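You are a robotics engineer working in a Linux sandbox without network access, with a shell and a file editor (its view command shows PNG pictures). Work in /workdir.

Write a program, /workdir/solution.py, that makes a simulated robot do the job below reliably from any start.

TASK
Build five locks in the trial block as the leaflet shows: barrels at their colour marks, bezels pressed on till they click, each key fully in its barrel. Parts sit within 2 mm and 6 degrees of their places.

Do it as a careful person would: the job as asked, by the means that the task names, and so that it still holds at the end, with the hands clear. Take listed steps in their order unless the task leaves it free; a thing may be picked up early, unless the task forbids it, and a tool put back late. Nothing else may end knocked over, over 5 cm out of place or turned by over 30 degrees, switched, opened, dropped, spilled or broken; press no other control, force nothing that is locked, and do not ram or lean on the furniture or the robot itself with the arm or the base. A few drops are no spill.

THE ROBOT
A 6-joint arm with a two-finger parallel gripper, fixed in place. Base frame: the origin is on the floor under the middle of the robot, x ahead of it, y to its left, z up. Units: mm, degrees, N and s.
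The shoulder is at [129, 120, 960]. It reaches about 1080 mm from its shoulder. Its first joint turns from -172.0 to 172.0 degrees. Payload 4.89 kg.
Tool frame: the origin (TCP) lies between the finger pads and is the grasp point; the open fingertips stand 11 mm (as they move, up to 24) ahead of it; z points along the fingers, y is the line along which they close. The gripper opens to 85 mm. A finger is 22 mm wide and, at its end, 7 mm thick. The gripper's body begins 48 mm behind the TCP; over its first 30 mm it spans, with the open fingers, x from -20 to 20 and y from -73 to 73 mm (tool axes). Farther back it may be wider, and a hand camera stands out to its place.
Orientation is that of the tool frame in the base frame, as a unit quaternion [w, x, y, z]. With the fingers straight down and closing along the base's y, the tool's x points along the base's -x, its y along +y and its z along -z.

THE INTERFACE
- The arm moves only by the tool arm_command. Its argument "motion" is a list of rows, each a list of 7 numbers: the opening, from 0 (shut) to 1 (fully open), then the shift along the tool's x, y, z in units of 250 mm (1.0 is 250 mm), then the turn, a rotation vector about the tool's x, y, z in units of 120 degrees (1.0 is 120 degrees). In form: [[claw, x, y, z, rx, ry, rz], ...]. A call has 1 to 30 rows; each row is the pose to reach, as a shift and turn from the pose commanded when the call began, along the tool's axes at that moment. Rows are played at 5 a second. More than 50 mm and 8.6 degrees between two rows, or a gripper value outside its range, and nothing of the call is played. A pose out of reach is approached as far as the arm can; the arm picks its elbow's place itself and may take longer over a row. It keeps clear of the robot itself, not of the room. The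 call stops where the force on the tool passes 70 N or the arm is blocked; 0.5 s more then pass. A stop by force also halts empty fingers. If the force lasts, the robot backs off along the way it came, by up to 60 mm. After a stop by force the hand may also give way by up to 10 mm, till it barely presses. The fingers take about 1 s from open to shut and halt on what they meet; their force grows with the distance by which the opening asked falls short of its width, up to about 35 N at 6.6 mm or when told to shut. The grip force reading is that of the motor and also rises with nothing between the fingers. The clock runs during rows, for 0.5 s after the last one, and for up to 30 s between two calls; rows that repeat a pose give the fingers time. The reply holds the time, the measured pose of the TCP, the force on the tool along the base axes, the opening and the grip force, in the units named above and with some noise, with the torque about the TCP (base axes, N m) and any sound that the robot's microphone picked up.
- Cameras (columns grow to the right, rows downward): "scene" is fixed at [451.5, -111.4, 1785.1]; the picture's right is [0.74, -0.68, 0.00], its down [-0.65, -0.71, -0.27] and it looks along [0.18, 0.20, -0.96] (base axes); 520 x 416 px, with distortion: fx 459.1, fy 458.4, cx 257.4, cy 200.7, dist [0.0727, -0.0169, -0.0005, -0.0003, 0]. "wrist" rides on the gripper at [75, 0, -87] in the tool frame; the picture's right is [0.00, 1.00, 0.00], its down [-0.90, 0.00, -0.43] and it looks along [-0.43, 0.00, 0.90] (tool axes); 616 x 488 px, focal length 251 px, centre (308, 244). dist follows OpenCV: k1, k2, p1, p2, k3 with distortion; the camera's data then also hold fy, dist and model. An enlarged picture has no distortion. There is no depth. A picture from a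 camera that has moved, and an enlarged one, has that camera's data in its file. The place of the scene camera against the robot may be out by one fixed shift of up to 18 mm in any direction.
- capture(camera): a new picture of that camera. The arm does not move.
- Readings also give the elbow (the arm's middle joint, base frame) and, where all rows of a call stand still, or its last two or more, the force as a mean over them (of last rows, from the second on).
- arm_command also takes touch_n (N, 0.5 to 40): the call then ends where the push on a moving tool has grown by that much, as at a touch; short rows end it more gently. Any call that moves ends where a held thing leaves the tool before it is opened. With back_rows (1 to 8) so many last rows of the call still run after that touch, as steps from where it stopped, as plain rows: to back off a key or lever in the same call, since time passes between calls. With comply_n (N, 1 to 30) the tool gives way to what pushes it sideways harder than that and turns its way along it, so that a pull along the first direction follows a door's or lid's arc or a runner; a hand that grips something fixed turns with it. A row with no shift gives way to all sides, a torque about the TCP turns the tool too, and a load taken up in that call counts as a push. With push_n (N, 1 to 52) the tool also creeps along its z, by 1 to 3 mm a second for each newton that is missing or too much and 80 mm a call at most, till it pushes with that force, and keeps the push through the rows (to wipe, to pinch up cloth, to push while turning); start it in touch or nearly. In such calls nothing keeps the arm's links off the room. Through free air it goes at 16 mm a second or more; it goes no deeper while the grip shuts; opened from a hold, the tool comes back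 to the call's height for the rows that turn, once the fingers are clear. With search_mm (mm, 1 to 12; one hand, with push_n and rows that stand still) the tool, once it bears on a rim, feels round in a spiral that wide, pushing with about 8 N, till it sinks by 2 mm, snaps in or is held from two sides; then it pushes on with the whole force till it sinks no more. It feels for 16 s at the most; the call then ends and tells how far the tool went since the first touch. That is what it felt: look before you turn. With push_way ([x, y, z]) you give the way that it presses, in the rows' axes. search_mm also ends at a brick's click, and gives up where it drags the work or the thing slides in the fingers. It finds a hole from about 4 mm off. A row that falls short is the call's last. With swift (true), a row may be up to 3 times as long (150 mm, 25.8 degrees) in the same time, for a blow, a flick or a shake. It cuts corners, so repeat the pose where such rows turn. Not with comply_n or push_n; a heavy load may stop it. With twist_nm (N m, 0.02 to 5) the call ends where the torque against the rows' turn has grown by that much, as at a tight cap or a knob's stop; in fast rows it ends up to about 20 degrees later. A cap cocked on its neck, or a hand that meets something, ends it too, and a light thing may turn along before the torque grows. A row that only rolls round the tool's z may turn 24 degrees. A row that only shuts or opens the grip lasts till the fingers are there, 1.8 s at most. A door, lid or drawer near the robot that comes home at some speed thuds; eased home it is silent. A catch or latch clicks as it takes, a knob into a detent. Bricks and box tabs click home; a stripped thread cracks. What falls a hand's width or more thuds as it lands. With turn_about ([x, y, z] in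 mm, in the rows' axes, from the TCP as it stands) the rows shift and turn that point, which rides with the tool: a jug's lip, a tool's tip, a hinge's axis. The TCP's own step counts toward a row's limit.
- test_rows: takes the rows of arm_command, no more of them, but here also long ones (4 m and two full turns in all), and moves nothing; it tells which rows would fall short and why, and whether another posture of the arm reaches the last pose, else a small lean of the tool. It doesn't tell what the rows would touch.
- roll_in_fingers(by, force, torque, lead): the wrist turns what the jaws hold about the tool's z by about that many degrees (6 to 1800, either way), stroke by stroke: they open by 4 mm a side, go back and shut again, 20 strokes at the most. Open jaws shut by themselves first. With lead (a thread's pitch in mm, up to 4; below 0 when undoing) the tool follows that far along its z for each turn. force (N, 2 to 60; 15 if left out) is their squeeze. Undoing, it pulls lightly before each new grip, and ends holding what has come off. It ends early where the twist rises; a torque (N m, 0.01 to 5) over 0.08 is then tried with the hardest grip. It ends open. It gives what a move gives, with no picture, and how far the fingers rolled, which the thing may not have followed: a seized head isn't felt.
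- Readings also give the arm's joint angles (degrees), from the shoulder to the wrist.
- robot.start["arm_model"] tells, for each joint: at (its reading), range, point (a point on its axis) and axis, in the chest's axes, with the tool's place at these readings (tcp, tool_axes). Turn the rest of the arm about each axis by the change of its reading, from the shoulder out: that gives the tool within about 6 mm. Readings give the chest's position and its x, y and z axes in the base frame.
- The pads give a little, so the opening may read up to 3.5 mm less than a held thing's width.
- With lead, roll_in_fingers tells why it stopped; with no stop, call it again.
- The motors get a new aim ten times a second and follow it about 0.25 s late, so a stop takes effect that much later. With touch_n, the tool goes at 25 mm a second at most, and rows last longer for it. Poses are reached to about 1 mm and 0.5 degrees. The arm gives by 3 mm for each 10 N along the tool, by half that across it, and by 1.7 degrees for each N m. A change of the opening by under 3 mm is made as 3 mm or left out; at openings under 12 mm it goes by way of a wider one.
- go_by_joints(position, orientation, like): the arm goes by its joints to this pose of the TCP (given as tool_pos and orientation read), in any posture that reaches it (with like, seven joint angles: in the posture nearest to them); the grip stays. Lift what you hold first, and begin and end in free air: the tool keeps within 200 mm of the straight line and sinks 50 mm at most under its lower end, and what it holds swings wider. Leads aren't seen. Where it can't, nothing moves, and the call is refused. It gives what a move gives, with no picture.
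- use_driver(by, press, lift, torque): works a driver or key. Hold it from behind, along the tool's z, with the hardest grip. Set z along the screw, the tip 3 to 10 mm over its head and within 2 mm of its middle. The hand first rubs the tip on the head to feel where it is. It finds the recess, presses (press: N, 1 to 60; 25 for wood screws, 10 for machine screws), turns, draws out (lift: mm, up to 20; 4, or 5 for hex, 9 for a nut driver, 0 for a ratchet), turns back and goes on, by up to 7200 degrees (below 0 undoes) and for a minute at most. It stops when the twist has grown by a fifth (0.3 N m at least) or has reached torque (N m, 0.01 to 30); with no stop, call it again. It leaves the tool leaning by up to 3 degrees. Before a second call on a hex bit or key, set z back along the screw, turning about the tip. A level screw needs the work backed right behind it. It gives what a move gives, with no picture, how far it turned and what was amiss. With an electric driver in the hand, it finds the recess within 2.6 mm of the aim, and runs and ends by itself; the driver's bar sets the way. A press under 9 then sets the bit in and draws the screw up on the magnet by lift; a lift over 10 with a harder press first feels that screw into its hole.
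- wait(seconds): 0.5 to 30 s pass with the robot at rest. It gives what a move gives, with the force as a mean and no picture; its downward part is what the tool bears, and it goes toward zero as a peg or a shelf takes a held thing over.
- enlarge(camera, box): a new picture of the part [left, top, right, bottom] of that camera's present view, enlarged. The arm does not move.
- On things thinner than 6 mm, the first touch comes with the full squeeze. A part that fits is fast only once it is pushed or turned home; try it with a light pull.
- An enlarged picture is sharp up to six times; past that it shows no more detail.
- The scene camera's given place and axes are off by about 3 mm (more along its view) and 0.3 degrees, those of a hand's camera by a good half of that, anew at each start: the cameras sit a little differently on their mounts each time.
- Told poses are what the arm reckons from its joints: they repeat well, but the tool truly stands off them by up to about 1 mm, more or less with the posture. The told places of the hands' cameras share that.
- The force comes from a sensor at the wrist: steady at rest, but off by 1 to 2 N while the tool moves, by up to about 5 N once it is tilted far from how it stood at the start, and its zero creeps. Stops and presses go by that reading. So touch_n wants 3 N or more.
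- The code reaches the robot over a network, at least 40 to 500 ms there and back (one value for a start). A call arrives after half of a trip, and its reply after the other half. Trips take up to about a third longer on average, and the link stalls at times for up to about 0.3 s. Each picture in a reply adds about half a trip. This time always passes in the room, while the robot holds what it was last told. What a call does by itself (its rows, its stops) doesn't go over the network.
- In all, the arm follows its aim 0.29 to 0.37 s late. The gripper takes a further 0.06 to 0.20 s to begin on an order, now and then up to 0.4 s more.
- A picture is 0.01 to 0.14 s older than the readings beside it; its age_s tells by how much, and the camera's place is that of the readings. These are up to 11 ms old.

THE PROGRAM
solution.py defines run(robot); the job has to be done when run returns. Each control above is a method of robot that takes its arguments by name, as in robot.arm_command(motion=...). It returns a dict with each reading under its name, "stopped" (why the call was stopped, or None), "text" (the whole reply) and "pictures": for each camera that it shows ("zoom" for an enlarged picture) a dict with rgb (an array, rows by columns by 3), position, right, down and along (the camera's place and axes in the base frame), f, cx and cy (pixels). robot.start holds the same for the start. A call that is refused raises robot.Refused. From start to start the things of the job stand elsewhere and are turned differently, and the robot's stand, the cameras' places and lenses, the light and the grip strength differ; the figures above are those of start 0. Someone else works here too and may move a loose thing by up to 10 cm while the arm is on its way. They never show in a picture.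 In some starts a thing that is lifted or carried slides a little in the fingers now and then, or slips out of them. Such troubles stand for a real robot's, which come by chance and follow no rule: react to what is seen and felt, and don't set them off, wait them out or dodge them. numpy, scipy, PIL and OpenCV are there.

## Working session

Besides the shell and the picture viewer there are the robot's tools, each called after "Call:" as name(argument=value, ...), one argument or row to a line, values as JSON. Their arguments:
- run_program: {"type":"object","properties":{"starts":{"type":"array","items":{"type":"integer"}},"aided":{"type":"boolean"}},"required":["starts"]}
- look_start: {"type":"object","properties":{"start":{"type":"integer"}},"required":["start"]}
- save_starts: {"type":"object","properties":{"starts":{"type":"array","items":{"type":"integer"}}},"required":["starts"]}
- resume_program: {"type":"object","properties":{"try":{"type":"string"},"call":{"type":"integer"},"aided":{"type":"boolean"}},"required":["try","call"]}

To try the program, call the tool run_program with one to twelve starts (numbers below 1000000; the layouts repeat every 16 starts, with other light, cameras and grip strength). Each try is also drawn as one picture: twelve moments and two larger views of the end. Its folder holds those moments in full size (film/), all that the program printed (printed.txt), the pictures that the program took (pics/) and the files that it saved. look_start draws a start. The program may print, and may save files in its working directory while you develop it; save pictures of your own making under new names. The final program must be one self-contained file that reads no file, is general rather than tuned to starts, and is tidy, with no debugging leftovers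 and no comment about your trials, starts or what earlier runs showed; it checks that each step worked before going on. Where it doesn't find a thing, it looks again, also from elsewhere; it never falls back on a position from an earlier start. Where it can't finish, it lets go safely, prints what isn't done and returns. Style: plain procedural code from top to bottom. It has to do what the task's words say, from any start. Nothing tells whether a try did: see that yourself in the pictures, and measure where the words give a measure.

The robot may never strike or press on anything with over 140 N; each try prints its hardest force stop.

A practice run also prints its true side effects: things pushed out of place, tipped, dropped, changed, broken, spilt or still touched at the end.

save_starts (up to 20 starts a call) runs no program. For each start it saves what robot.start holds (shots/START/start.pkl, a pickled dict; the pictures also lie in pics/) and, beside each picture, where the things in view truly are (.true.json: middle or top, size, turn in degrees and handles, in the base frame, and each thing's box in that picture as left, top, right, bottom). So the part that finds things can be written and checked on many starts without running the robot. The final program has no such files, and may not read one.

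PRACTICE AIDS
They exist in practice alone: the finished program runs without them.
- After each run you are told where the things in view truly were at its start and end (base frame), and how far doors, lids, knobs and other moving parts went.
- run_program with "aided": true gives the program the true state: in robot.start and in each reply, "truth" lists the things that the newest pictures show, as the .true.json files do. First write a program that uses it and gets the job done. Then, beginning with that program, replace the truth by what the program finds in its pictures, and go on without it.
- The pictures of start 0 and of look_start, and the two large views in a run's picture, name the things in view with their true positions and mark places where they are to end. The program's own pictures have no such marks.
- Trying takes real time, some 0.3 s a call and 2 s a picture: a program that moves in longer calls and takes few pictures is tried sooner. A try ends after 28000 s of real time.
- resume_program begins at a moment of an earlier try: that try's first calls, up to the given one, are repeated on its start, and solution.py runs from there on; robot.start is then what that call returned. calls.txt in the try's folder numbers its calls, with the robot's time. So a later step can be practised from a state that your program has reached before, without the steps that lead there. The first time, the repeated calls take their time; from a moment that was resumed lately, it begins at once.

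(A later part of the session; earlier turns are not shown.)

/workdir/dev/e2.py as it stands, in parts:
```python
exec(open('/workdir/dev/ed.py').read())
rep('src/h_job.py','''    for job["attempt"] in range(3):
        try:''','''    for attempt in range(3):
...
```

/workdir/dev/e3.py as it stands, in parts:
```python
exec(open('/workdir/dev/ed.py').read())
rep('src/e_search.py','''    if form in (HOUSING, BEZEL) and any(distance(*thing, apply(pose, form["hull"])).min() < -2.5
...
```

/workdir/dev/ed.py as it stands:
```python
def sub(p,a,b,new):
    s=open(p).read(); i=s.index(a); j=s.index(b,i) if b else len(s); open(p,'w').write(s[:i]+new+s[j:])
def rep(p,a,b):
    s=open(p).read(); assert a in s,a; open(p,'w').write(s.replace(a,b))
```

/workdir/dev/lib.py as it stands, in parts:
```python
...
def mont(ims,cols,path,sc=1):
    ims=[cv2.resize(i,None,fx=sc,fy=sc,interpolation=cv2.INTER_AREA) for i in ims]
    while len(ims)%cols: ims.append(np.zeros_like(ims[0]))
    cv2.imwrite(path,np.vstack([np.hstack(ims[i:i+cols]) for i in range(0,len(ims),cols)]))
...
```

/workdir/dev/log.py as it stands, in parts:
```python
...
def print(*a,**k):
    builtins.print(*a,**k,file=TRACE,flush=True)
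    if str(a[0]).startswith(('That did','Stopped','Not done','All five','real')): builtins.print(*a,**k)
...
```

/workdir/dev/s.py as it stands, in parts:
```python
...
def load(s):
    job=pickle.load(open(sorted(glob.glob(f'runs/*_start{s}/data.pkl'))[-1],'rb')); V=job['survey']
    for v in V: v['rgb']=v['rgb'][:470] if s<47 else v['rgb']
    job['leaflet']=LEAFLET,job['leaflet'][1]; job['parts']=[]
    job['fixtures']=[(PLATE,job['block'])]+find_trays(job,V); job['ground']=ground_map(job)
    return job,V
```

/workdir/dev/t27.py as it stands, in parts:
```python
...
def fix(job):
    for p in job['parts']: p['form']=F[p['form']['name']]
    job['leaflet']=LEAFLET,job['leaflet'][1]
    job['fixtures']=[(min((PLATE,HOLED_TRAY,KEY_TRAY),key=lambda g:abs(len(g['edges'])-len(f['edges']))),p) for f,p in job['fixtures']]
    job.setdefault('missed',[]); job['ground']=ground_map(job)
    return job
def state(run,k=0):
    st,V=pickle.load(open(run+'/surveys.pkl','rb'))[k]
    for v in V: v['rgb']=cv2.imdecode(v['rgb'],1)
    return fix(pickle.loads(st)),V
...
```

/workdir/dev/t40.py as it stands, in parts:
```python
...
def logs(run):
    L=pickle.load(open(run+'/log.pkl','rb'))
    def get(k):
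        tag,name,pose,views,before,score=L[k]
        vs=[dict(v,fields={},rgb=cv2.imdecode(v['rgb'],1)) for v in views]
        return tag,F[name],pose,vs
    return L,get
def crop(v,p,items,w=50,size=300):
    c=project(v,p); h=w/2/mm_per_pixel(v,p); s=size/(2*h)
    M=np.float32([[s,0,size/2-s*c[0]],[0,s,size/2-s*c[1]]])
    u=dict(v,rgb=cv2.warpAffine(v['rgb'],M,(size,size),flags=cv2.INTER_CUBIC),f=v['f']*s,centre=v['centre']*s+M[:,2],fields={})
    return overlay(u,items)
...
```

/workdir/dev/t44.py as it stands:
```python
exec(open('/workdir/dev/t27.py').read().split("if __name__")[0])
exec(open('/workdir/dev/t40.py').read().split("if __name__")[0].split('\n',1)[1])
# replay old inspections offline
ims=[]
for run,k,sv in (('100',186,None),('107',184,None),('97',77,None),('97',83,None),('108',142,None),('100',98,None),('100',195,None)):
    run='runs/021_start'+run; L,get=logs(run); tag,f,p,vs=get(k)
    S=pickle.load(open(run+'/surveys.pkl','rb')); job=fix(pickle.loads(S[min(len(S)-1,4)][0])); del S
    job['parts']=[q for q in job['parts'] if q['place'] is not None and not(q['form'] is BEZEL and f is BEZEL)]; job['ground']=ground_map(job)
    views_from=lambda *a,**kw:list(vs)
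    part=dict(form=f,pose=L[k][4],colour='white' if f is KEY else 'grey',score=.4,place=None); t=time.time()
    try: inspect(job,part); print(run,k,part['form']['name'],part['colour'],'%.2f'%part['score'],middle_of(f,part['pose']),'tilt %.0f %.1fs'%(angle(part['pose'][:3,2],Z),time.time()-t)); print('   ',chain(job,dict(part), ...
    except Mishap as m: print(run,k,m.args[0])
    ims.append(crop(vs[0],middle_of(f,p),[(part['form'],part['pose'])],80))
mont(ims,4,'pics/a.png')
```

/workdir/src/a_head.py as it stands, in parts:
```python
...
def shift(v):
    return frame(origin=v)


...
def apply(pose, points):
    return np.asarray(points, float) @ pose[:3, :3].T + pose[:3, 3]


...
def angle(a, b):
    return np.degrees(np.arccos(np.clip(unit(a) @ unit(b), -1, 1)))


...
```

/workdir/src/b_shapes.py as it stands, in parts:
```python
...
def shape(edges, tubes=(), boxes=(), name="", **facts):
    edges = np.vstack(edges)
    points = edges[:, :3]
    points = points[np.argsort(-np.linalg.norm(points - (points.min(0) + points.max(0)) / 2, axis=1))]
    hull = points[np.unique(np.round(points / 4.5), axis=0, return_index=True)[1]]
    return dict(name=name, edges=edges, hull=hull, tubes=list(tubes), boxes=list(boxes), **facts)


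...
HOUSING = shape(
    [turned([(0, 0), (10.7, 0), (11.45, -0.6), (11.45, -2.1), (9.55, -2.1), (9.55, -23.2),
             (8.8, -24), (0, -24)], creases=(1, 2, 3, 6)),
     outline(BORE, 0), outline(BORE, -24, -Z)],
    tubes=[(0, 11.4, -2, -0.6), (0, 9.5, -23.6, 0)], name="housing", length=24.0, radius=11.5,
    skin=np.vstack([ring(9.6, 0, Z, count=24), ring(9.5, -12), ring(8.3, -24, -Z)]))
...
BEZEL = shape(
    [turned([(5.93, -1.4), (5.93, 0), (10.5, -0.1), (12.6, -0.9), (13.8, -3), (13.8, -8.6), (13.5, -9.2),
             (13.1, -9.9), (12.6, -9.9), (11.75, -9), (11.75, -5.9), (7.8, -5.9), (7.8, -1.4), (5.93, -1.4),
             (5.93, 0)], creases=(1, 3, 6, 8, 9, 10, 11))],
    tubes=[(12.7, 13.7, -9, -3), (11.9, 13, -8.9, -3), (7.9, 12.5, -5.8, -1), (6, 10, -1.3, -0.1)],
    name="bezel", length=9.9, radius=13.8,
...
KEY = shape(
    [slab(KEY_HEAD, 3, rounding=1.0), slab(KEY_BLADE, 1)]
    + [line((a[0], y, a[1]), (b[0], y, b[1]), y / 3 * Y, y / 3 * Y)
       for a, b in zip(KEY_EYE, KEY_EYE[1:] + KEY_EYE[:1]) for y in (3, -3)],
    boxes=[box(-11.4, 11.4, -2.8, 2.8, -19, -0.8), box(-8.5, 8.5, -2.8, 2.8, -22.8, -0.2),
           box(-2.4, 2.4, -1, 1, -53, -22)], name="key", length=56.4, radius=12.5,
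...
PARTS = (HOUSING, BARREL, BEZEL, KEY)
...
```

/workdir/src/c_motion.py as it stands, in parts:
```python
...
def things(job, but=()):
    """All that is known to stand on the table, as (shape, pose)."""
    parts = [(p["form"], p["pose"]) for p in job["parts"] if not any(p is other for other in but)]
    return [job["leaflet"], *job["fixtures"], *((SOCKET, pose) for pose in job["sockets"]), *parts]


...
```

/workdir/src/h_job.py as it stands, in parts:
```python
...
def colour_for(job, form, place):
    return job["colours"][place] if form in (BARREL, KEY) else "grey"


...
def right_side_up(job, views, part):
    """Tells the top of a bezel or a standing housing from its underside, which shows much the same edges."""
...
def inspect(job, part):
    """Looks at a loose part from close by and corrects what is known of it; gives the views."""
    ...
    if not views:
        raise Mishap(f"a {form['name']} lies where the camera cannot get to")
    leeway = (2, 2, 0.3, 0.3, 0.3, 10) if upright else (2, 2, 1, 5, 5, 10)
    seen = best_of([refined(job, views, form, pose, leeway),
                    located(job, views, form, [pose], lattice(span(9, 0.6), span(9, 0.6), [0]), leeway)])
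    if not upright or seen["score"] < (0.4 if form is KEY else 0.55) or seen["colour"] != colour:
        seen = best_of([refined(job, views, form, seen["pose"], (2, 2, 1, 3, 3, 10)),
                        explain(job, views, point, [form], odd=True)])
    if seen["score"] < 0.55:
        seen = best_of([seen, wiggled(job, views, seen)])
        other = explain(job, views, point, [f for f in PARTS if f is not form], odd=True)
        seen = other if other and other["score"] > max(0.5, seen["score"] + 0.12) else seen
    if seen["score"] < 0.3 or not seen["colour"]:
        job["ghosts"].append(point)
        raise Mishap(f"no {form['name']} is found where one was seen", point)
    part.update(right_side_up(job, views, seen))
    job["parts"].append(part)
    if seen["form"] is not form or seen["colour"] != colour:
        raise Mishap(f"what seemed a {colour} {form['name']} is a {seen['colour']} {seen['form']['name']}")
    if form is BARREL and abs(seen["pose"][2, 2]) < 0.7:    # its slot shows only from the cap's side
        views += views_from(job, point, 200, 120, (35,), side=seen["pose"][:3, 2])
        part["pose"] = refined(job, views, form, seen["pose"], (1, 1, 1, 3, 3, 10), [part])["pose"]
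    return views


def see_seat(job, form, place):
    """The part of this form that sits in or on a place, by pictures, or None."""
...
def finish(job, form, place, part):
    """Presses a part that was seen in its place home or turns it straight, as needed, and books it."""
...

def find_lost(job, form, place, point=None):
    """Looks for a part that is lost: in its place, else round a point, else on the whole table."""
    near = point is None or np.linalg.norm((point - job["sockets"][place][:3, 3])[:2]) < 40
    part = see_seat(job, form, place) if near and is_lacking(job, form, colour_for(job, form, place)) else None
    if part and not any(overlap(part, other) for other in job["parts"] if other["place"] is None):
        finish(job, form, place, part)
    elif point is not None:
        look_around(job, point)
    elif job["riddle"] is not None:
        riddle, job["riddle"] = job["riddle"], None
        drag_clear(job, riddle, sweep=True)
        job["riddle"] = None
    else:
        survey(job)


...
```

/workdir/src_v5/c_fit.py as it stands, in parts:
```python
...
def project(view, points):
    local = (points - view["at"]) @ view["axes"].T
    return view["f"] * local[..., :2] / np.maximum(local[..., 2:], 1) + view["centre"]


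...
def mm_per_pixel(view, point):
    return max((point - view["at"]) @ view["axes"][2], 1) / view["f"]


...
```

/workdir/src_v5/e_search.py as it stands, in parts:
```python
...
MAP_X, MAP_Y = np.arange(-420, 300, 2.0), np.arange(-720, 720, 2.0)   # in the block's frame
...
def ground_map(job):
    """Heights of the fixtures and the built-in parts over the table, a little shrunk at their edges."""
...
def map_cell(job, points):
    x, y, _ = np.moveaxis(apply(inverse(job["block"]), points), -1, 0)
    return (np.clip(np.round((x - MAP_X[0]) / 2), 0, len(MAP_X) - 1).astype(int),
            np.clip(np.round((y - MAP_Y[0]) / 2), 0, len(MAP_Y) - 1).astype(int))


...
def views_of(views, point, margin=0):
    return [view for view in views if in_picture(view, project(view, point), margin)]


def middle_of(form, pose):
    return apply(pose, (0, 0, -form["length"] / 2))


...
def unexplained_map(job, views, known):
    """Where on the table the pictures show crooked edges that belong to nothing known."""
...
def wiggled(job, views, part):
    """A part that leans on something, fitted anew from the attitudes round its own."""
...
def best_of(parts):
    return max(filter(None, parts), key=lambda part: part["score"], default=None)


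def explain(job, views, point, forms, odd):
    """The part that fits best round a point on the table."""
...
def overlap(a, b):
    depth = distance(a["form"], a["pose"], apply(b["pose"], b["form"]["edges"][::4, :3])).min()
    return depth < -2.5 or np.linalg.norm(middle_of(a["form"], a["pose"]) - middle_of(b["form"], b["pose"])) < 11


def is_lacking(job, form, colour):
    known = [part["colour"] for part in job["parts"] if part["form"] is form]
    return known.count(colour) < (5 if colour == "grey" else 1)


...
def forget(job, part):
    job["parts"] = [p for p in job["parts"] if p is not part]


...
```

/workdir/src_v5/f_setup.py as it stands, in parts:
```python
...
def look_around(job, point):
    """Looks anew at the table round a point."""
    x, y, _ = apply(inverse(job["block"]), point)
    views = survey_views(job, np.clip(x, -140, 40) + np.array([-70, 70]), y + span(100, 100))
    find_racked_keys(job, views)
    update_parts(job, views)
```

```bash
cd /workdir && grep -v "peak\|target\|shut\|held\|pick b" runs/034_start146/trace.txt | sed -n '/== bezel 3/,$p' | cut -c1-200 | head -90
```

```text
 751 == bezel 3
 757 #76  INSPECTED bezel [709.3 211.1 740.1] d [  1.2  -0.2 -10.3] turn [-179.8   -2.5   -0.1] tilt 179.9 yaw 0.8 score 0.75 grey
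      plan 0.1s NONE
      plan 0.1s NONE
      plan 0.1s NONE
      plan 0.1s NONE
      plan 0.1s cost 8.2 spare 12 w 28 pick tilt 45 yaw 1 put tilt 0 yaw -0 [12.2  0.  26.5]
 769 SWING
  swept [-58.4   0.1  17.2] [0.4, -0.1, 0.0] 27.6 None
  swept [-30.4   0.5  17.1] [-6.3, -0.8, 1.2] 26.9 None
  swept [-27.7   0.6  42.1] [0.2, -0.8, -0.5] 26.9 None
  pic 80
 816 SURVEY 6 views 2s gone new bezg0.58[696. 189. 745.] lacking []
 816 == bezel 3
 825 #82  INSPECTED bezel [695.8 188.9 750.1] d [ 0.   0.1 -0.1] turn [ 0.  -0.1 -2.1] tilt 0.1 yaw 7.6 score 0.72 grey
      plan 0.1s cost 0.0 spare 12 w 28 pick tilt 0 yaw 8 put tilt 0 yaw -0 [-0.   0.  16.1]
      down insert [0.3 0.  0.5] [0.2, -0.3, 0.4] TOUCH
 854 #85  see_seat bezel [ 865.4 -154.5  791. ] d [0.  0.  1.3] turn [-0.   0.1  1.6] tilt 0.1 yaw -88.5 score 0.77 grey
      down press [0.5 0.3 1.4] [0.0, -0.3, 1.0] TOUCH
      push 28  [ 0.5 -0.2 -1.8] [-7.8, 2.0, 28.3] click 
 873 #86  see_seat bezel [ 865.9 -154.7  789.4] d [ 0.5 -0.3 -0.2] turn [-0.2  0.1  0.4] tilt 0.2 yaw -89.7 score 0.79 grey
 873 == bezel 4
That did not work: no bezel is found where one was seen
 905 SURVEY 6 views 18s gone new lacking ['bezel']
 905 == bezel 4
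 927 #89  see_seat NONE bezel [865.5 -98.5 789.6] d [0. 0. 0.] turn [0. 0. 0.] tilt 0.0 yaw 89.9 score 0.00
 991 SURVEY 21 views 5s gone new bezg0.37/104[610. 378. 756.] lacking []
 991 == bezel 4
That did not work: no bezel is found where one was seen
1030 SURVEY 6 views 5s gone new lacking ['bezel']
1030 == bezel 4
1041 #92  see_seat NONE bezel [865.5 -98.5 789.6] d [0. 0. 0.] turn [0. 0. 0.] tilt 0.0 yaw 89.9 score 0.00
1103 SURVEY 19 views 31s gone new bezg0.30/93[ 666. -259.  763.] lacking []
1103 == bezel 4
That did not work: no bezel is found where one was seen
1162 SURVEY 6 views 10s gone new lacking ['bezel']
1162 == bezel 4
1177 #95  see_seat NONE bezel [865.5 -98.5 789.6] d [0. 0. 0.] turn [0. 0. 0.] tilt 0.0 yaw 89.9 score 0.00
1239 SURVEY 20 views 15s gone new bezg0.37/92[830. -52. 769.] lacking []
1239 == bezel 4
That did not work: no bezel is found where one was seen
1289 SURVEY 6 views 7s gone new bezg0.39/107[ 725. -234.  756.] lacking []
1289 == bezel 4
That did not work: no bezel is found where one was seen
1325 SURVEY 6 views 13s gone new lacking ['bezel']
1325 == bezel 4
1344 #100 see_seat NONE bezel [865.5 -98.5 789.6] d [0. 0. 0.] turn [0. 0. 0.] tilt 0.0 yaw 89.9 score 0.00
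1408 SURVEY 21 views 28s gone new lacking ['bezel']
1408 == bezel 4
1444 #101 see_seat NONE bezel [865.5 -98.5 789.6] d [0. 0. 0.] turn [0. 0. 0.] tilt 0.0 yaw 89.9 score 0.00
1503 SURVEY 19 views 21s gone new bezg0.43/94[666.  70. 762.] lacking []
1503 == bezel 4
1533 #104 INSPECTED bezel [660.2  64.9 761.3] d [-11.2  -5.   -0.8] turn [-178.    -0.4  -15.7] tilt 95.8 yaw -4.9 score 0.32 grey
      plan 0.2s cost 19.6 spare 12 w 28 pick tilt 46 yaw -0 put tilt 50 yaw 65 [ 4.1  0.  18. ]
That did not work: a bezel is no longer where it was
1560 SURVEY 6 views 11s gone new lacking ['bezel']
1560 == bezel 4
1577 #106 see_seat NONE bezel [865.5 -98.5 789.6] d [0. 0. 0.] turn [0. 0. 0.] tilt 0.0 yaw 89.9 score 0.00
1639 SURVEY 20 views 24s gone new lacking ['bezel']
1639 == bezel 4
1671 #107 see_seat NONE bezel [865.5 -98.5 789.6] d [0. 0. 0.] turn [0. 0. 0.] tilt 0.0 yaw 89.9 score 0.00
1734 SURVEY 21 views 31s gone new bezg0.35/89[587. 366. 754.] lacking []
1734 == bezel 4
That did not work: no bezel is found where one was seen
1795 SURVEY 6 views 7s gone new lacking ['bezel']
1795 == bezel 4
1809 #110 see_seat NONE bezel [865.5 -98.5 789.6] d [0. 0. 0.] turn [0. 0. 0.] tilt 0.0 yaw 89.9 score 0.00
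1868 SURVEY 19 views 28s gone new bezg0.34/17[750.  61. 763.] lacking []
1868 == bezel 4
That did not work: no bezel is found where one was seen
1926 SURVEY 6 views 9s gone new bezg0.32/88[ 861. -191.  768.] lacking []
1926 == bezel 4
That did not work: no bezel is found where one was seen
1973 SURVEY 6 views 13s gone new bezg0.41/95[952. -43. 755.] lacking []
1973 == bezel 4
1992 #116 INSPECTED bezel [951.7 -49.5 755. ] d [-1.3 -1.9  0.2] turn [12.8 -6.   1.1] tilt 89.0 yaw -45.1 score 0.52 grey
      plan 0.1s NONE
1992 DRAG [ 85.9 166.   14.2] ('tip', array([ 77.9, 166. ,  16.2]), 'tilt 30 yaw -90', 'way', array([-28.,   0.,   0.]))
      down drag_clear [ 0.2  0.7 -0.3] [1.6, -0.9, 0.8] 
2030 SURVEY 4 views 2s gone new bezg0.32/89[ 775. -260.  763.] lacking []
2030 == bezel 4
That did not work: no bezel is found where one was seen
2063 SURVEY 6 views 13s gone new lacking ['bezel']
2063 == bezel 4
2081 #119 see_seat NONE bezel [865.5 -98.5 789.6] d [0. 0. 0.] turn [0. 0. 0.] tilt 0.0 yaw 89.9 score 0.00
2143 SURVEY 20 views 22s gone new lacking ['bezel']
2143 == bezel 4
2176 #120 see_seat NONE bezel [865.5 -98.5 789.6] d [0. 0. 0.] turn [0. 0. 0.] tilt 0.0 yaw 89.9 score 0.00
2241 SURVEY 21 views 35s gone new lacking ['bezel']
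2241 == bezel 4
```

```bash
cd /workdir && for s in 144 145 147 149 151; do echo "## $s"; grep -v "peak\|target\|shut\|held\|pick b" runs/034_start$s/trace.txt | sed -n '/flip down/,/== bezel 4/p' | grep -v "plan.*NONE\|down \|push" | cut -c1-170 | head -24; done; head -5 runs/034_start146/trace.txt | cut -c1-200
```

```text
## 144
 850 == bezel 3
 858 #94  INSPECTED bezel [ 563.7 -309.6  750.4] d [ 0.1 -0.6 -0.1] turn [-0.  -0.1  1.5] tilt 0.1 yaw 4.2 score 0.73 grey
      plan 0.1s cost 0.0 spare 12 w 28 pick tilt 0 yaw 4 put tilt 0 yaw 0 [-0.   0.  16.1]
 883 #97  see_seat bezel [815.1  -3.2 791. ] d [-0.3  0.4  1.3] turn [-0.2  0.  -2. ] tilt 0.2 yaw 88.0 score 0.80 grey
 900 #98  see_seat bezel [815.3  -3.5 789.9] d [-0.   0.1  0.3] turn [-0.1  0.2 -0.3] tilt 0.2 yaw 89.7 score 0.78 grey
 900 == bezel 4
## 145
 526 == bezel 3
 532 #73  INSPECTED bezel [685.  290.9 740.2] d [  0.4  -0.6 -10.6] turn [179.9   3.7   0.6] tilt 179.5 yaw -4.4 score 0.73 grey
      plan 0.1s cost 8.4 spare 12 w 28 pick tilt 45 yaw -4 put tilt 0 yaw 0 [12.2  0.  26.5]
 541 SWING
  swept [-57.5   0.1  15.8] [0.0, 0.1, 0.7] 27.3 None
  swept [-30.7   0.3  16.2] [-7.8, -0.5, 2.8] 26.8 None
  swept [-27.8   0.4  40.4] [-0.1, 1.1, 0.3] 26.8 None
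  pic 76
 573 SURVEY 6 views 1s gone new bezg0.61[676. 270. 746.] lacking []
 573 == bezel 3
 578 #78  INSPECTED bezel [676.  269.6 750.4] d [-0.2  0.1 -0.5] turn [-0.   0.   0.7] tilt 0.2 yaw 11.5 score 0.74 grey
      plan 0.1s cost 0.0 spare 12 w 28 pick tilt 0 yaw -3 put tilt 0 yaw -3 [-0.  -0.  16.1]
 607 #81  see_seat bezel [865.2 -54.2 790.7] d [-0.5 -0.5  0.6] turn [-0.4  0.1  1.5] tilt 0.4 yaw -88.4 score 0.82 grey
 622 #82  see_seat bezel [865.6 -54.1 789.9] d [-0.  -0.3 -0.2] turn [-0.3  0.   0.7] tilt 0.3 yaw -89.2 score 0.81 grey
 622 == bezel 4
## 147
 716 == bezel 3
 722 #90  INSPECTED bezel [698.  261.6 738.2] d [  0.8  -0.4 -10.4] turn [-179.8    2.2   -0.4] tilt 179.6 yaw -11.2 score 0.77 grey
      plan 0.1s cost 8.3 spare 12 w 28 pick tilt 45 yaw 4 put tilt 0 yaw -0 [12.2  0.  26.5]
 732 SWING
  swept [-57.2  -0.5  16.6] [0.0, -0.4, 0.4] 27.2 None
  swept [-29.    0.1  15.9] [-5.3, -0.5, 1.4] 26.9 None
  swept [-26.8   0.1  41.8] [-0.1, -0.1, -0.2] 26.9 None
  pic 94
 768 SURVEY 6 views 2s gone new bezg0.62[688. 242. 744.] lacking []
 768 == bezel 3
 773 #96  INSPECTED bezel [687.4 241.7 749. ] d [-0.3 -0.  -0.2] turn [-0.  -0.   0.4] tilt 0.1 yaw 13.7 score 0.74 grey
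      plan 0.1s cost 0.0 spare 12 w 28 pick tilt 0 yaw -1 put tilt 0 yaw 3 [-0.  -0.  16.1]
That did not work: the fingers did not close on the part
 795 SURVEY 6 views 2s gone bezg0.74[687. 242. 744.] new bezg0.61[625. 206. 744.] lacking []
 795 == bezel 3
 803 #99  INSPECTED bezel [625.5 205.5 748.8] d [ 0.2 -0.1 -0.1] turn [ 0.  -0.1  2.4] tilt 0.2 yaw -4.7 score 0.73 grey
      plan 0.1s cost 0.0 spare 12 w 28 pick tilt 0 yaw -5 put tilt 0 yaw -0 [-0.   0.  16.1]
 829 #102 see_seat bezel [ 816.1 -103.3  789.4] d [ 0.9 -0.2  1.5] turn [ 0.1 -0.   0.5] tilt 0.1 yaw -89.5 score 0.77 grey
 845 #103 see_seat bezel [ 815.6 -103.2  788.2] d [ 0.4 -0.1  0.3] turn [-0.2 -0.2 -1.2] tilt 0.3 yaw 88.8 score 0.76 grey
 845 == bezel 4
## 149
 945 == bezel 3
 954 #100 INSPECTED bezel [ 675.7 -327.4  757.8] d [-0.1  0.  -0.3] turn [ 0.  -0.   1.8] tilt 0.1 yaw 6.4 score 0.77 grey
      plan 0.1s cost 0.0 spare 12 w 28 pick tilt 0 yaw 6 put tilt 0 yaw -0 [-0.   0.  16.1]
 983 #103 see_seat bezel [864.9  -3.7 789.7] d [ 0.3 -0.   0.7] turn [-0.3  0.2  2. ] tilt 0.4 yaw -88.0 score 0.75 grey
1002 #104 see_seat bezel [865.   -3.5 788.6] d [ 0.5  0.1 -0.3] turn [-0.3  0.2  3.5] tilt 0.3 yaw -86.5 score 0.75 grey
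1002 == bezel 4
## 151
 922 == bezel 3
 930 #96  INSPECTED bezel [716.4 357.2 739. ] d [-0.2 -0.6 -8.7] turn [180.    0.4  -0.1] tilt 179.8 yaw -19.2 score 0.75 grey
      plan 0.1s cost 8.0 spare 12 w 28 pick tilt 45 yaw -4 put tilt 0 yaw 0 [10.2  0.  26.5]
 942 SWING
  swept [-60.1   0.1  18.2] [-0.3, 0.2, 0.7] 26.8 None
  swept [-30.2  -0.4  20. ] [-3.2, 0.5, 3.8] 26.8 None
  swept [-30.   -0.6  43.5] [-0.1, 0.6, -0.2] 26.8 None
  pic 100
 986 SURVEY 6 views 2s gone new bezg0.62[708. 340. 744.] lacking []
 986 == bezel 3
 993 #102 INSPECTED bezel [707.  339.6 749. ] d [-0.9 -0.1 -0.2] turn [-0.   0.  -2.6] tilt 0.1 yaw -1.6 score 0.66 grey
      plan 0.2s cost 0.0 spare 12 w 28 pick tilt 0 yaw -2 put tilt 0 yaw 0 [-0.   0.  16.1]
1021 #105 see_seat bezel [914.8  -3.5 790.1] d [-0.1  0.5  2.3] turn [0.1 0.1 1.6] tilt 0.1 yaw -88.3 score 0.78 grey
1040 #106 see_seat bezel [915.1  -3.5 788.6] d [0.2 0.5 0.7] turn [ 0.   0.1 -0.7] tilt 0.1 yaw 89.4 score 0.76 grey
1040 == bezel 4
That did not work: the block is not seen
      peak [ 653. -356.  753.] ('bezel', 'grey', 0.23, 92)
      peak [ 843. -804.  753.] ('bezel', 'grey', 0.15, 87)
      peak [886. -39. 753.] ('bezel', 'grey', 0.15, 0)
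      peak [ 739. -246.  753.] ('bezel', 'grey', 0.11, 0)
```

```bash
cd /workdir && head -12 runs/034_start146/trace.txt | cut -c1-900; grep "peak" runs/034_start146/trace.txt | grep " 6[3-6][0-9]\. -3[5-9]" | sort | uniq -c; cat > dev/t62.py <<'EOF'
exec(open('/workdir/dev/t44.py').read().split("# replay")[0])
run=sys.argv[1]; P=np.array(list(map(float,sys.argv[2].split(',')))); S=pickle.load(open(run+'/surveys.pkl','rb')); ims=[]
for k in map(int,sys.argv[3:]):
    st,V=S[k]
    for v in V: v['rgb']=cv2.imdecode(v['rgb'],1)
    vs=sorted(views_of(V,P,-20),key=lambda view: np.abs(project(view,P)-np.array(view["rgb"].shape[1::-1])/2).max())[:4]
    print(k,len(V),[(project(v,P).round(),round(float(mm_per_pixel(v,P)),2)) for v in vs])
    ims+=[crop(v,P,[],90) for v in vs]; ims+=[np.zeros_like(ims[0])]*(4-len(vs))
mont(ims,4,'pics/a.png',0.9)
EOF
python3 -c "
import pickle;S=pickle.load(open('/workdir/runs/034_start146/surveys.pkl','rb'));print([len(v) for s,v in S])"
```

```text
That did not work: the block is not seen
      peak [ 653. -356.  753.] ('bezel', 'grey', 0.23, 92)
      peak [ 843. -804.  753.] ('bezel', 'grey', 0.15, 87)
      peak [886. -39. 753.] ('bezel', 'grey', 0.15, 0)
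      peak [ 739. -246.  753.] ('bezel', 'grey', 0.11, 0)
      peak [ 667. -184.  753.] ('bezel', 'grey', 0.12, 90)
      peak [ 749. -226.  753.] ('bezel', 'grey', 0.13, 93)
      peak [818. -38. 753.] ('bezel', 'grey', 0.33, 91)
  94 SURVEY 20 views 57s gone new bezg0.71[ 685. -326.  753.] bezg0.69[ 626. -441.  746.] houg0.52[ 647. -377.  752.] houg0.73[807. -17. 754.] houg0.77[ 627. -173.  753.] bezg0.68[ 764. -566.  746.] bezg0.66[ 619. -301.  746.] houg0.64[711. 147. 753.] bary0.87[630. 134. 758.] barg0.85[ 790. -190.  758.] barw0.85[ 623. -117.  758.] houg0.70[847.  33. 754.] barb0.84[ 670. -200.  758.] houg0.71[ 613. -244.  753.] barr0.85[685. -95. 765.] bezg0.33/91[830. -52. 769.] lacking []
  94 == housing 0
 129 #1   INSPECTED housing [ 627.6 -173.   764.7] d [ 0.3 -0.1 -0.5] turn [ 0.1 -0.3  0.1] tilt 0.4 yaw -37.2 score 0.77 grey
      plan 0.1s cost 0.3 spare 12 w 23 pick tilt 0 yaw 30 put tilt 0 yaw -23 [-0.  -0.  17.2]
      4       peak [ 649. -358.  753.] None
      1       peak [ 651. -354.  753.] ('bezel', 'grey', 0.2, 92)
      1       peak [ 651. -356.  753.] ('bezel', 'grey', 0.21, 93)
      2       peak [ 651. -358.  753.] None
      1       peak [ 653. -356.  753.] ('bezel', 'grey', 0.23, 92)
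      1       peak [ 653. -356.  753.] ('bezel', 'grey', 0.26, 91)
      1       peak [ 653. -356.  753.] None
      4       peak [ 653. -358.  753.] None
[20, 6, 6, 6, 6, 21, 6, 19, 6, 20, 6, 6, 21, 19, 6, 20, 21, 6, 19, 6, 6, 4, 6, 20, 21, 19]
```

```bash
cd /workdir && cat > dev/t63.py <<'EOF'
exec(open('/workdir/dev/t27.py').read().split("if __name__")[0])
run='runs/034_start146'
for k in (0,5,7,9):
    job,V=state(run,k); job['parts']=[p for p in job['parts'] if np.linalg.norm(p['pose'][:2,3]-(648,-375))>15]; job['ground']=ground_map(job)
    busy=unexplained_map(job,V,things(job)); i,j=map_cell(job,np.array([648,-375,750.])); w=busy[i-10:i+11,j-10:j+11]; a,b=np.unravel_index(w.argmax(),w.shape)
    P=apply(job['block'],(MAP_X[i-10+a],MAP_Y[j-10+b],12)); print(k,P,w.max())
    for f in (HOUSING,BEZEL):
        for odd in (False,True):
            t=time.time(); r=explain(job,V,P,[f],odd); print('   ',f['name'],odd,r and ('%.2f tilt %.0f'%(r['score'],angle(r['pose'][:3,2],Z)),middle_of(f,r['pose']).round()),'%.1fs'%(time.time()-t))
EOF
python3 dev/t63.py; python3 dev/t62.py runs/034_start146 648,-375,750 0 5
```

```text
0 [ 643.09 -376.18  752.73] 0.48893827199935913
    housing False ('0.52 tilt 0', array([ 647., -377.,  752.])) 0.2s
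    housing True ('0.53 tilt 13', array([ 649., -373.,  755.])) 1.4s
    bezel False ('0.50 tilt 21', array([ 648., -375.,  750.])) 0.2s
    bezel True ('0.49 tilt 160', array([ 649., -376.,  749.])) 0.6s
5 [ 643.1  -374.18  752.73] 0.5272770971059799
    housing False ('0.42 tilt 0', array([ 645., -373.,  752.])) 0.1s
    housing True ('0.52 tilt 175', array([ 647., -376.,  754.])) 1.2s
    bezel False ('0.58 tilt 0', array([ 648., -375.,  746.])) 0.2s
    bezel True ('0.70 tilt 19', array([ 648., -376.,  750.])) 0.8s
7 [ 643.1  -374.18  752.73] 0.5754509568214417
    housing False ('0.38 tilt 0', array([ 648., -371.,  752.])) 0.2s
    housing True ('0.41 tilt 15', array([ 646., -376.,  755.])) 1.2s
    bezel False ('0.74 tilt 19', array([ 648., -375.,  751.])) 0.2s
    bezel True ('0.51 tilt 163', array([ 649., -375.,  749.])) 0.8s
9 [ 647.1  -372.19  752.73] 0.48897846043109894
    housing False ('0.45 tilt 0', array([ 646., -374.,  753.])) 0.1s
    housing True ('0.56 tilt 19', array([ 649., -374.,  754.])) 0.9s
    bezel False ('0.66 tilt 19', array([ 648., -376.,  751.])) 0.2s
    bezel True ('0.66 tilt 19', array([ 648., -376.,  751.])) 0.6s
0 20 [(array([275., 196.]), 0.48), (array([586., 197.]), 0.48)]
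5 21 [(array([180., 272.]), 0.51), (array([473., 271.]), 0.51)]
```

View /workdir/pics/a.png

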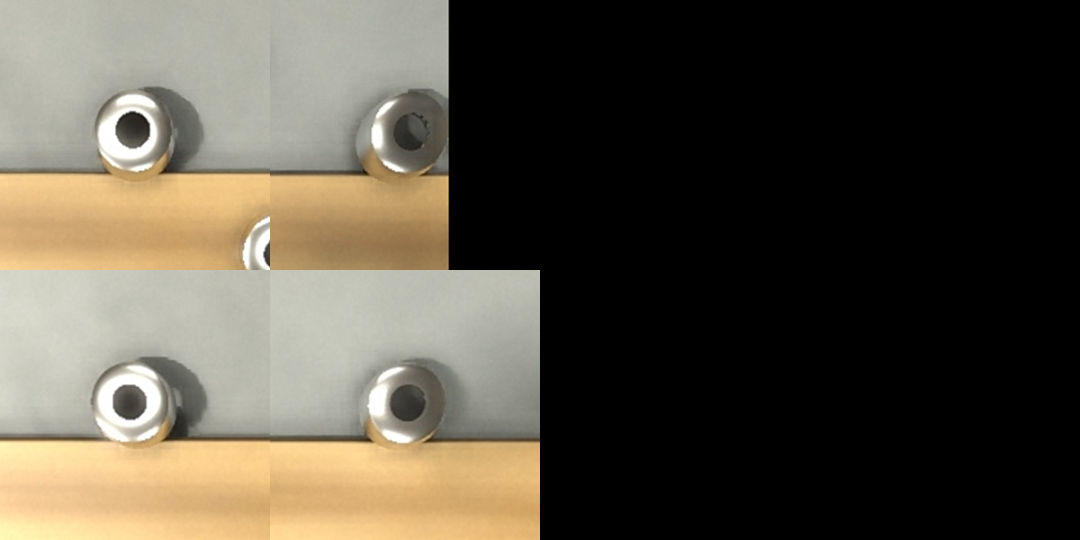

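```bash
cd /workdir && python3 - <<'EOF'
exec(open('dev/ed.py').read())
rep('src/h_job.py','''    part.update(right_side_up(job, views, seen))
''','''    part.update(right_side_up(job, views, seen), inspected=True)
''')
sub('src/h_job.py','def find_lost(','    elif job["riddle"]','''def least_sure(job):
    """Of the loose parts that fit badly and were only seen from afar, the worst, or None."""
    return min((part for part in job["parts"] if part["place"] is None and part["form"] is not KEY
                and part["score"] < 0.6 and "inspected" not in part), key=lambda part: part["score"], default=None)


def find_lost(job, form, place, point=None):
    """Looks for a part that is lost: in its place, round a point, among the doubtful parts, on the whole table."""
    near = point is None or np.linalg.norm((point - job["sockets"][place][:3, 3])[:2]) < 40
    part = see_seat(job, form, place) if near and is_lacking(job, form, colour_for(job, form, place)) else None
    if part and not any(overlap(part, other) for other in job["parts"] if other["place"] is None):
        finish(job, form, place, part)
    elif point is not None:
        look_around(job, point)
    elif least_sure(job):
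        inspect(job, least_sure(job))
''')
EOF
cat > dev/ph.py <<'EOF'

def build(job):
    for real in sorted([p for p in job['parts'] if p['form'] in (HOUSING,BEZEL) and p['score']>.4],key=lambda p:p['pose'][2,2]+ 0.001*p['score']-(np.linalg.norm(p['pose'][:2,3]-(648,-375))<9))[:5]:
        m=middle_of(real['form'],real['pose']); forget(job,real)
        f=HOUSING if real['form'] is BEZEL or np.linalg.norm(m[:2]-(648,-375))<9 else BEZEL
        p=dict(form=f,pose=shift((m[0],m[1],job['block'][2,3]+f['length'])),colour='grey',score=.5,place=None); job['parts'].append(p)
        print('That did: test',real['form']['name'],'%.0f'%angle(real['pose'][:3,2],Z),m.round(),'as',f['name'])
        try: inspect(job,p); print('That did: CONFIRMED',p['score'])
        except Mishap as e: print('That did not work:',e.args[0],'%.2f'%p['score'],'%.0f'%angle(p['pose'][:3,2],Z))
EOF
./mk.sh dev/ph.py; sed -n '/^def find_block/,/^def read_marks/p' src/f_setup.py; cat src/d_marks.py
```

```text
def find_block(job):
    """Finds the block roughly: in the first picture of the scene, else with the arm at another place."""
    found = find_marks(view_of(job["robot"].start["pictures"]["scene"]))
    if found is None:
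        move(job, hand_down(job["base"] + (520, (0, -250, 250)[job["attempt"]], 150)))
        scene = job["robot"].capture(camera="scene")["pictures"]["scene"]
        found = find_marks(whole_view(job)) or find_marks(view_of(scene))
    if found is None:
        raise Mishap("the block is not seen")
    book_block(job, found[0])


def read_marks(job):

# ---------------------------------------------------------------- the block

def hue_and_strength(rgb):
    """Hue in degrees, saturation (0 to 1) and value of an image."""
    return np.moveaxis(cv2.cvtColor(rgb.astype(np.float32), cv2.COLOR_RGB2HSV), -1, 0)


def colour_patches(view, colour):
    """Middles and areas of solid patches of this colour that lie on a dark ground."""
    hue, strength, value = hue_and_strength(view["rgb"])
    coloured = (np.abs(wrapped(hue - HUES[colour])) < 17) & (strength > 0.42)
    patches = []
    for darkest in (60, 140):
        _, labels, stats, middles = cv2.connectedComponentsWithStats(np.uint8(coloured & (value > darkest)))
        for k in np.flatnonzero(stats[1:, 4] > 25) + 1:
            patch = np.uint8(labels == k)
            rim = cv2.dilate(patch, np.ones((7, 7))) > cv2.dilate(patch, np.ones((3, 3)))
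            sides = np.array(cv2.minAreaRect(np.argwhere(patch).astype(np.float32))[1]) + 1
            known = any(np.linalg.norm(middles[k] - middle) < 2 for middle, _ in patches)
            if (not known and stats[k, 4] > 0.68 * sides.prod()
                    and np.median(value[rim]) < 0.7 * np.median(value[patch > 0])):
                patches.append((middles[k], stats[k, 4]))
    return sorted(patches, key=lambda p: -p[1])[:9]


def find_marks(view):
    """The block's rough frame (middle socket, on the table, x away from the robot) and its colours."""
    patches = [colour_patches(view, colour) for colour in HUES]
    best = None
    for row in itertools.product(*patches):
        areas = np.array([area for _, area in row])
        pixels = np.array([middle for middle, _ in row])
        spots = on_level(view, pixels, view["at"][2] - 1)[:, :2]
        way = np.linalg.svd(spots - spots.mean(0))[2][0]
        way *= np.sign(way[1])
        along = (spots - spots.mean(0)) @ way
        slots = np.round((along - along.min()) / max(np.diff(np.sort(along)).min(), 1e-6))
        if areas.max() > 2.5 * areas.min() or slots.max() > 4 or len(set(slots)) < 4:
            continue
        pitch, first = np.polyfit(slots, along, 1)
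        stray = spots - spots.mean(0) - np.outer(first + pitch * slots, way)
        if np.abs(stray).max() < 0.12 * pitch and (best is None or pitch > best[0]):
            best = pitch, pixels, slots, np.append(way, 0)
    if best is None:
        return None
    pitch, pixels, slots, way = best
    spots = on_level(view, pixels, view["at"][2] - PITCH / pitch)
    first = (spots - PITCH * np.outer(slots, way)).mean(0)
    free = np.array([k for k in range(int(slots.max()) - 4, 5) if k not in slots])
    shown = sample(view["rgb"], project(view, first + PITCH * np.outer(free, way))[None])[0]
    slots = np.append(slots, free[shown.min(1).argmax()])
    ahead = np.cross(way, Z)
    middle = first + PITCH * (slots.min() + 2) * way + MARK_AHEAD * ahead - PLATE_TOP * Z
    return frame(np.column_stack([ahead, way, Z]), middle), [COLOURS[k] for k in np.argsort(slots)]
```

Call:
run_program(
  starts=[146,138],
)

```text
start 146: the program ran to its end; ended at 184 s after 88 calls; force stops 0; side effects: none; picture: runs/035_start146/film.png
truly, at the start (base frame, mm): lock housing middle [847.0, 34.0, 752.0], turned -175.0 degrees; red barrel middle [685.0, -95.0, 764.0], turned -90.0 degrees; lock housing middle [710.0, 147.0, 752.0], turned -147.0 degrees; yellow barrel middle [630.0, 134.0, 756.0], turned -138.0 degrees; lock housing middle [613.0, -243.0, 752.0], turned 137.0 degrees; green barrel middle [790.0, -189.0, 756.0], turned 21.0 degrees; lock housing middle [807.0, -17.0, 752.0], turned 28.0 degrees; blue barrel middle [670.0, -199.0, 756.0], turned -163.0 degrees; lock housing middle [627.0, -173.0, 752.0], turned 143.0 degrees; white barrel middle [623.0, -116.0, 756.0], turned 94.0 degrees; chrome bezel middle [619.0, -300.0, 745.0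], turned -2.0 degrees; red trial key middle [755.0, -376.0, 776.0], turned -90.0 degrees; chrome bezel middle [685.0, -325.0, 753.0], turned -90.0 degrees; yellow trial key middle [755.0, -476.0, 776.0], turned -90.0 degrees; chrome bezel middle [648.0, -375.0, 749.0], turned 128.0 degrees; green trial key middle [755.0, -326.0, 776.0], turned -90.0 degrees
truly, at the end (base frame, mm): lock housing middle [847.0, 34.0, 752.0], turned -175.0 degrees; red barrel middle [685.0, -95.0, 764.0], turned -90.0 degrees; lock housing middle [710.0, 147.0, 752.0], turned -147.0 degrees; yellow barrel middle [630.0, 134.0, 756.0], turned -138.0 degrees; lock housing middle [613.0, -243.0, 752.0], turned 137.0 degrees; green barrel middle [790.0, -189.0, 756.0], turned 21.0 degrees; lock housing middle [807.0, -17.0, 752.0], turned 28.0 degrees; blue barrel middle [670.0, -199.0, 756.0], turned -163.0 degrees; lock housing middle [627.0, -173.0, 752.0], turned 143.0 degrees; white barrel middle [623.0, -116.0, 756.0], turned 94.0 degrees; chrome bezel middle [619.0, -300.0, 745.0], turned -2.0 degrees; red trial key middle [755.0, -376.0, 776.0], turned -90.0 degrees; chrome bezel middle [685.0, -325.0, 753.0], turned -90.0 degrees; yellow trial key middle [755.0, -476.0, 776.0], turned -90.0 degrees; chrome bezel middle [648.0, -375.0, 749.0], turned 128.0 degrees; green trial key middle [755.0, -326.0, 776.0], turned -90.0 degrees
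That did not work: the block is not seen
That did: test bezel 19 [ 648. -376.  750.] as housing
That did: CONFIRMED 0.5154981911182404
That did: test housing 1 [711. 147. 753.] as bezel
That did not work: what seemed a grey bezel is a grey housing 0.75 1
That did: test housing 0 [848.  33. 753.] as bezel
That did not work: what seemed a grey bezel is a grey housing 0.76 1
That did: test bezel 0 [ 626. -441.  746.] as housing
That did not work: what seemed a grey housing is a grey bezel 0.75 0
That did: test bezel 0 [ 619. -301.  745.] as housing
That did not work: what seemed a grey housing is a grey bezel 0.75 0
Not done: housing 1, housing 2, housing 3, housing 4, housing 5, barrel 1, barrel 2, barrel 3, barrel 4, barrel 5, bezel 1, bezel 2, bezel 3, bezel 4, bezel 5, key 1, key 2, key 3, key 4, key 5
real 242 s

start 138: the program ran to its end; ended at 144 s after 80 calls; force stops 0; side effects: none; picture: runs/035_start138/film.png
truly, at the start (base frame, mm): lock housing middle [772.0, 303.0, 750.0], turned 168.0 degrees; red barrel middle [677.0, 63.0, 756.0], turned -126.0 degrees; lock housing middle [778.0, 148.0, 760.0], turned -121.0 degrees; yellow barrel middle [680.0, 295.0, 756.0], turned 153.0 degrees; lock housing middle [953.0, 217.0, 752.0], turned -125.0 degrees; green barrel middle [774.0, 48.0, 764.0], turned -137.0 degrees; lock housing middle [792.0, -7.0, 752.0], turned 173.0 degrees; blue barrel middle [674.0, 229.0, 756.0], turned 71.0 degrees; lock housing middle [736.0, 355.0, 752.0], turned 115.0 degrees; white barrel middle [716.0, 194.0, 764.0], turned 98.0 degrees; chrome bezel middle [703.0, -79.0, 750.0], turned -118.0 degrees; red trial key middle [805.0, -176.0, 776.0], turned -90.0 degrees; chrome bezel middle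 [673.0, -127.0, 745.0], turned -5.0 degrees; yellow trial key middle [805.0, -276.0, 776.0], turned -90.0 degrees; chrome bezel middle [673.0, -172.0, 745.0], turned 6.0 degrees; green trial key middle [805.0, -126.0, 776.0], turned -90.0 degrees
truly, at the end (base frame, mm): lock housing middle [772.0, 303.0, 750.0], turned 168.0 degrees; red barrel middle [677.0, 63.0, 756.0], turned -126.0 degrees; lock housing middle [778.0, 148.0, 760.0], turned -121.0 degrees; yellow barrel middle [680.0, 295.0, 756.0], turned 153.0 degrees; lock housing middle [953.0, 217.0, 752.0], turned -125.0 degrees; green barrel middle [774.0, 48.0, 764.0], turned -137.0 degrees; lock housing middle [792.0, -7.0, 752.0], turned 173.0 degrees; blue barrel middle [674.0, 229.0, 756.0], turned 71.0 degrees; lock housing middle [736.0, 355.0, 752.0], turned 115.0 degrees; white barrel middle [716.0, 194.0, 764.0], turned 98.0 degrees; chrome bezel middle [703.0, -79.0, 750.0], turned -118.0 degrees; red trial key middle [805.0, -176.0, 776.0], turned -90.0 degrees; chrome bezel middle [673.0, -127.0, 745.0], turned -5.0 degrees; yellow trial key middle [805.0, -276.0, 776.0], turned -90.0 degrees; chrome bezel middle [673.0, -172.0, 745.0], turned 6.0 degrees; green trial key middle [805.0, -126.0, 776.0], turned -90.0 degrees
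That did: test housing 86 [771. 303. 752.] as bezel
That did: CONFIRMED 0.3064616098999977
That did: test bezel 23 [702. -79. 751.] as housing
That did not work: what seemed a grey housing is a grey bezel 0.73 24
That did: test bezel 23 [ 702. -235.  751.] as housing
That did not work: what seemed a grey housing is a grey bezel 0.75 23
That did: test bezel 0 [ 731. -378.  746.] as housing
That did not work: what seemed a grey housing is a grey bezel 0.77 0
That did: test bezel 0 [ 673. -172.  746.] as housing
That did not work: what seemed a grey housing is a grey bezel 0.74 1
Not done: housing 1, housing 2, housing 3, housing 4, housing 5, barrel 1, barrel 2, barrel 3, barrel 4, barrel 5, bezel 1, bezel 2, bezel 3, bezel 4, bezel 5, key 1, key 2, key 3, key 4, key 5
real 221 s
```

```bash
cd /workdir && cat > dev/t64.py <<'EOF'
exec(open('/workdir/dev/t44.py').read().split("# replay")[0])
for run in ('runs/035_start146','runs/035_start138'):
    L,get=logs(run); ST=pickle.load(open(run+'/states.pkl','rb'))
    for n,st in ST[:3]:
        job,part=pickle.loads(st); job=fix(job); tag,_,p,vs=get(n); P=middle_of(part['form'],part['pose']); job['parts']=[q for q in job['parts'] if q is not part]
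        print(run,n,tag,P.round())
        for f in (HOUSING,BEZEL):
            for odd in (False,True):
                r=explain(job,vs,P,[f],odd); print('   ',f['name'],odd,r and ('%.2f tilt %.0f'%(r['score'],angle(r['pose'][:3,2],Z)),middle_of(f,r['pose']).round()))
EOF
python3 dev/t64.py; grep -h INSPECTED runs/029_*/trace.txt runs/034_*/trace.txt | awk '{f=$4; for(i=1;i<=NF;i++){if($i=="score")s=$(i+1); if($i=="tilt")t=$(i+1)}; k=f" "(t>10?"odd":"up"); n[k]++; if(s<0.55)a[k]++; if(s<0.65)b[k]++} END{for(k in n)print k,n[k],a[k]+0,b[k]+0}'
```

```text
runs/035_start146 0 views [ 648. -376.  752.]
    housing False ('0.43 tilt 0', array([ 645., -376.,  753.]))
    housing True ('0.52 tilt 30', array([ 647., -378.,  754.]))
    bezel False ('0.59 tilt 20', array([ 648., -376.,  750.]))
    bezel True ('0.60 tilt 20', array([ 648., -376.,  750.]))
runs/035_start146 2 views [711. 147. 745.]
    housing False ('0.74 tilt 0', array([711., 147., 753.]))
    housing True ('0.74 tilt 1', array([711., 147., 753.]))
    bezel False ('0.22 tilt 0', array([712., 147., 745.]))
    bezel True ('0.22 tilt 0', array([712., 147., 745.]))
runs/035_start146 3 views [848.  33. 745.]
    housing False ('0.74 tilt 1', array([848.,  33., 753.]))
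    housing True ('0.74 tilt 1', array([848.,  33., 753.]))
    bezel False ('0.22 tilt 30', array([850.,  34., 749.]))
    bezel True ('0.23 tilt 30', array([851.,  34., 750.]))
runs/035_start138 0 views [771. 303. 746.]
    housing False ('0.14 tilt 0', array([771., 302., 753.]))
    housing True ('0.38 tilt 85', array([772., 303., 750.]))
    bezel False ('0.14 tilt 21', array([774., 303., 750.]))
    bezel True ('0.29 tilt 94', array([774., 310., 755.]))
runs/035_start138 2 views [702. -79. 753.]
    housing False ('0.42 tilt 1', array([701., -79., 753.]))
    housing True ('0.47 tilt 11', array([701., -81., 755.]))
    bezel False ('0.72 tilt 24', array([703., -79., 750.]))
    bezel True ('0.73 tilt 24', array([703., -79., 750.]))
runs/035_start138 3 views [ 702. -235.  753.]
    housing False ('0.46 tilt 0', array([ 699., -236.,  752.]))
    housing True ('0.46 tilt 13', array([ 701., -237.,  755.]))
    bezel False ('0.75 tilt 24', array([ 702., -235.,  750.]))
    bezel True ('0.75 tilt 24', array([ 702., -235.,  750.]))
bezel odd 51 7 12
barrel up 85 0 0
bezel up 86 0 3
barrel odd 26 11 17
housing odd 22 21 22
housing up 99 0 1
key up 87 2 37
```

```bash
cd /workdir && python3 - <<'EOF'
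exec(open('dev/ed.py').read())
sub('src/h_job.py','''    if seen["score"] < 0.55:
        seen = best_of([seen, wiggled''','''    if seen["score"] < 0.3 or''','''    spare = not is_lacking(job, form, colour)   # enough others of its kind are known
    if seen["score"] < (0.65 if spare else 0.55):
        seen = best_of([seen, wiggled(job, views, seen)])
        other = explain(job, views, point, [f for f in PARTS if f is not form], odd=True)
        if other and other["score"] > (seen["score"] if spare else max(0.5, seen["score"] + 0.12)):
            seen = other
''')
EOF
ls runs/035_start146/pics | head -12; python3 - <<'EOF'
import cv2,glob,numpy as np
fs=sorted(glob.glob('/workdir/runs/035_start146/pics/*.png'))[:6]; print(fs)
ims=[cv2.resize(cv2.imread(f),(520,416)) for f in fs]
cv2.imwrite('/workdir/pics/a.png',np.vstack([np.hstack(ims[:3]),np.hstack(ims[3:6])]))
EOF
```

```text
000_scene.json
000_scene.png
000_wrist.json
000_wrist.png
002_scene.json
002_scene.png
003_wrist.json
003_wrist.png
005_scene.json
005_scene.png
006_wrist.json
006_wrist.png
['/workdir/runs/035_start146/pics/000_scene.png', '/workdir/runs/035_start146/pics/000_wrist.png', '/workdir/runs/035_start146/pics/002_scene.png', '/workdir/runs/035_start146/pics/003_wrist.png', '/workdir/runs/035_start146/pics/005_scene.png', '/workdir/runs/035_start146/pics/006_wrist.png']
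```

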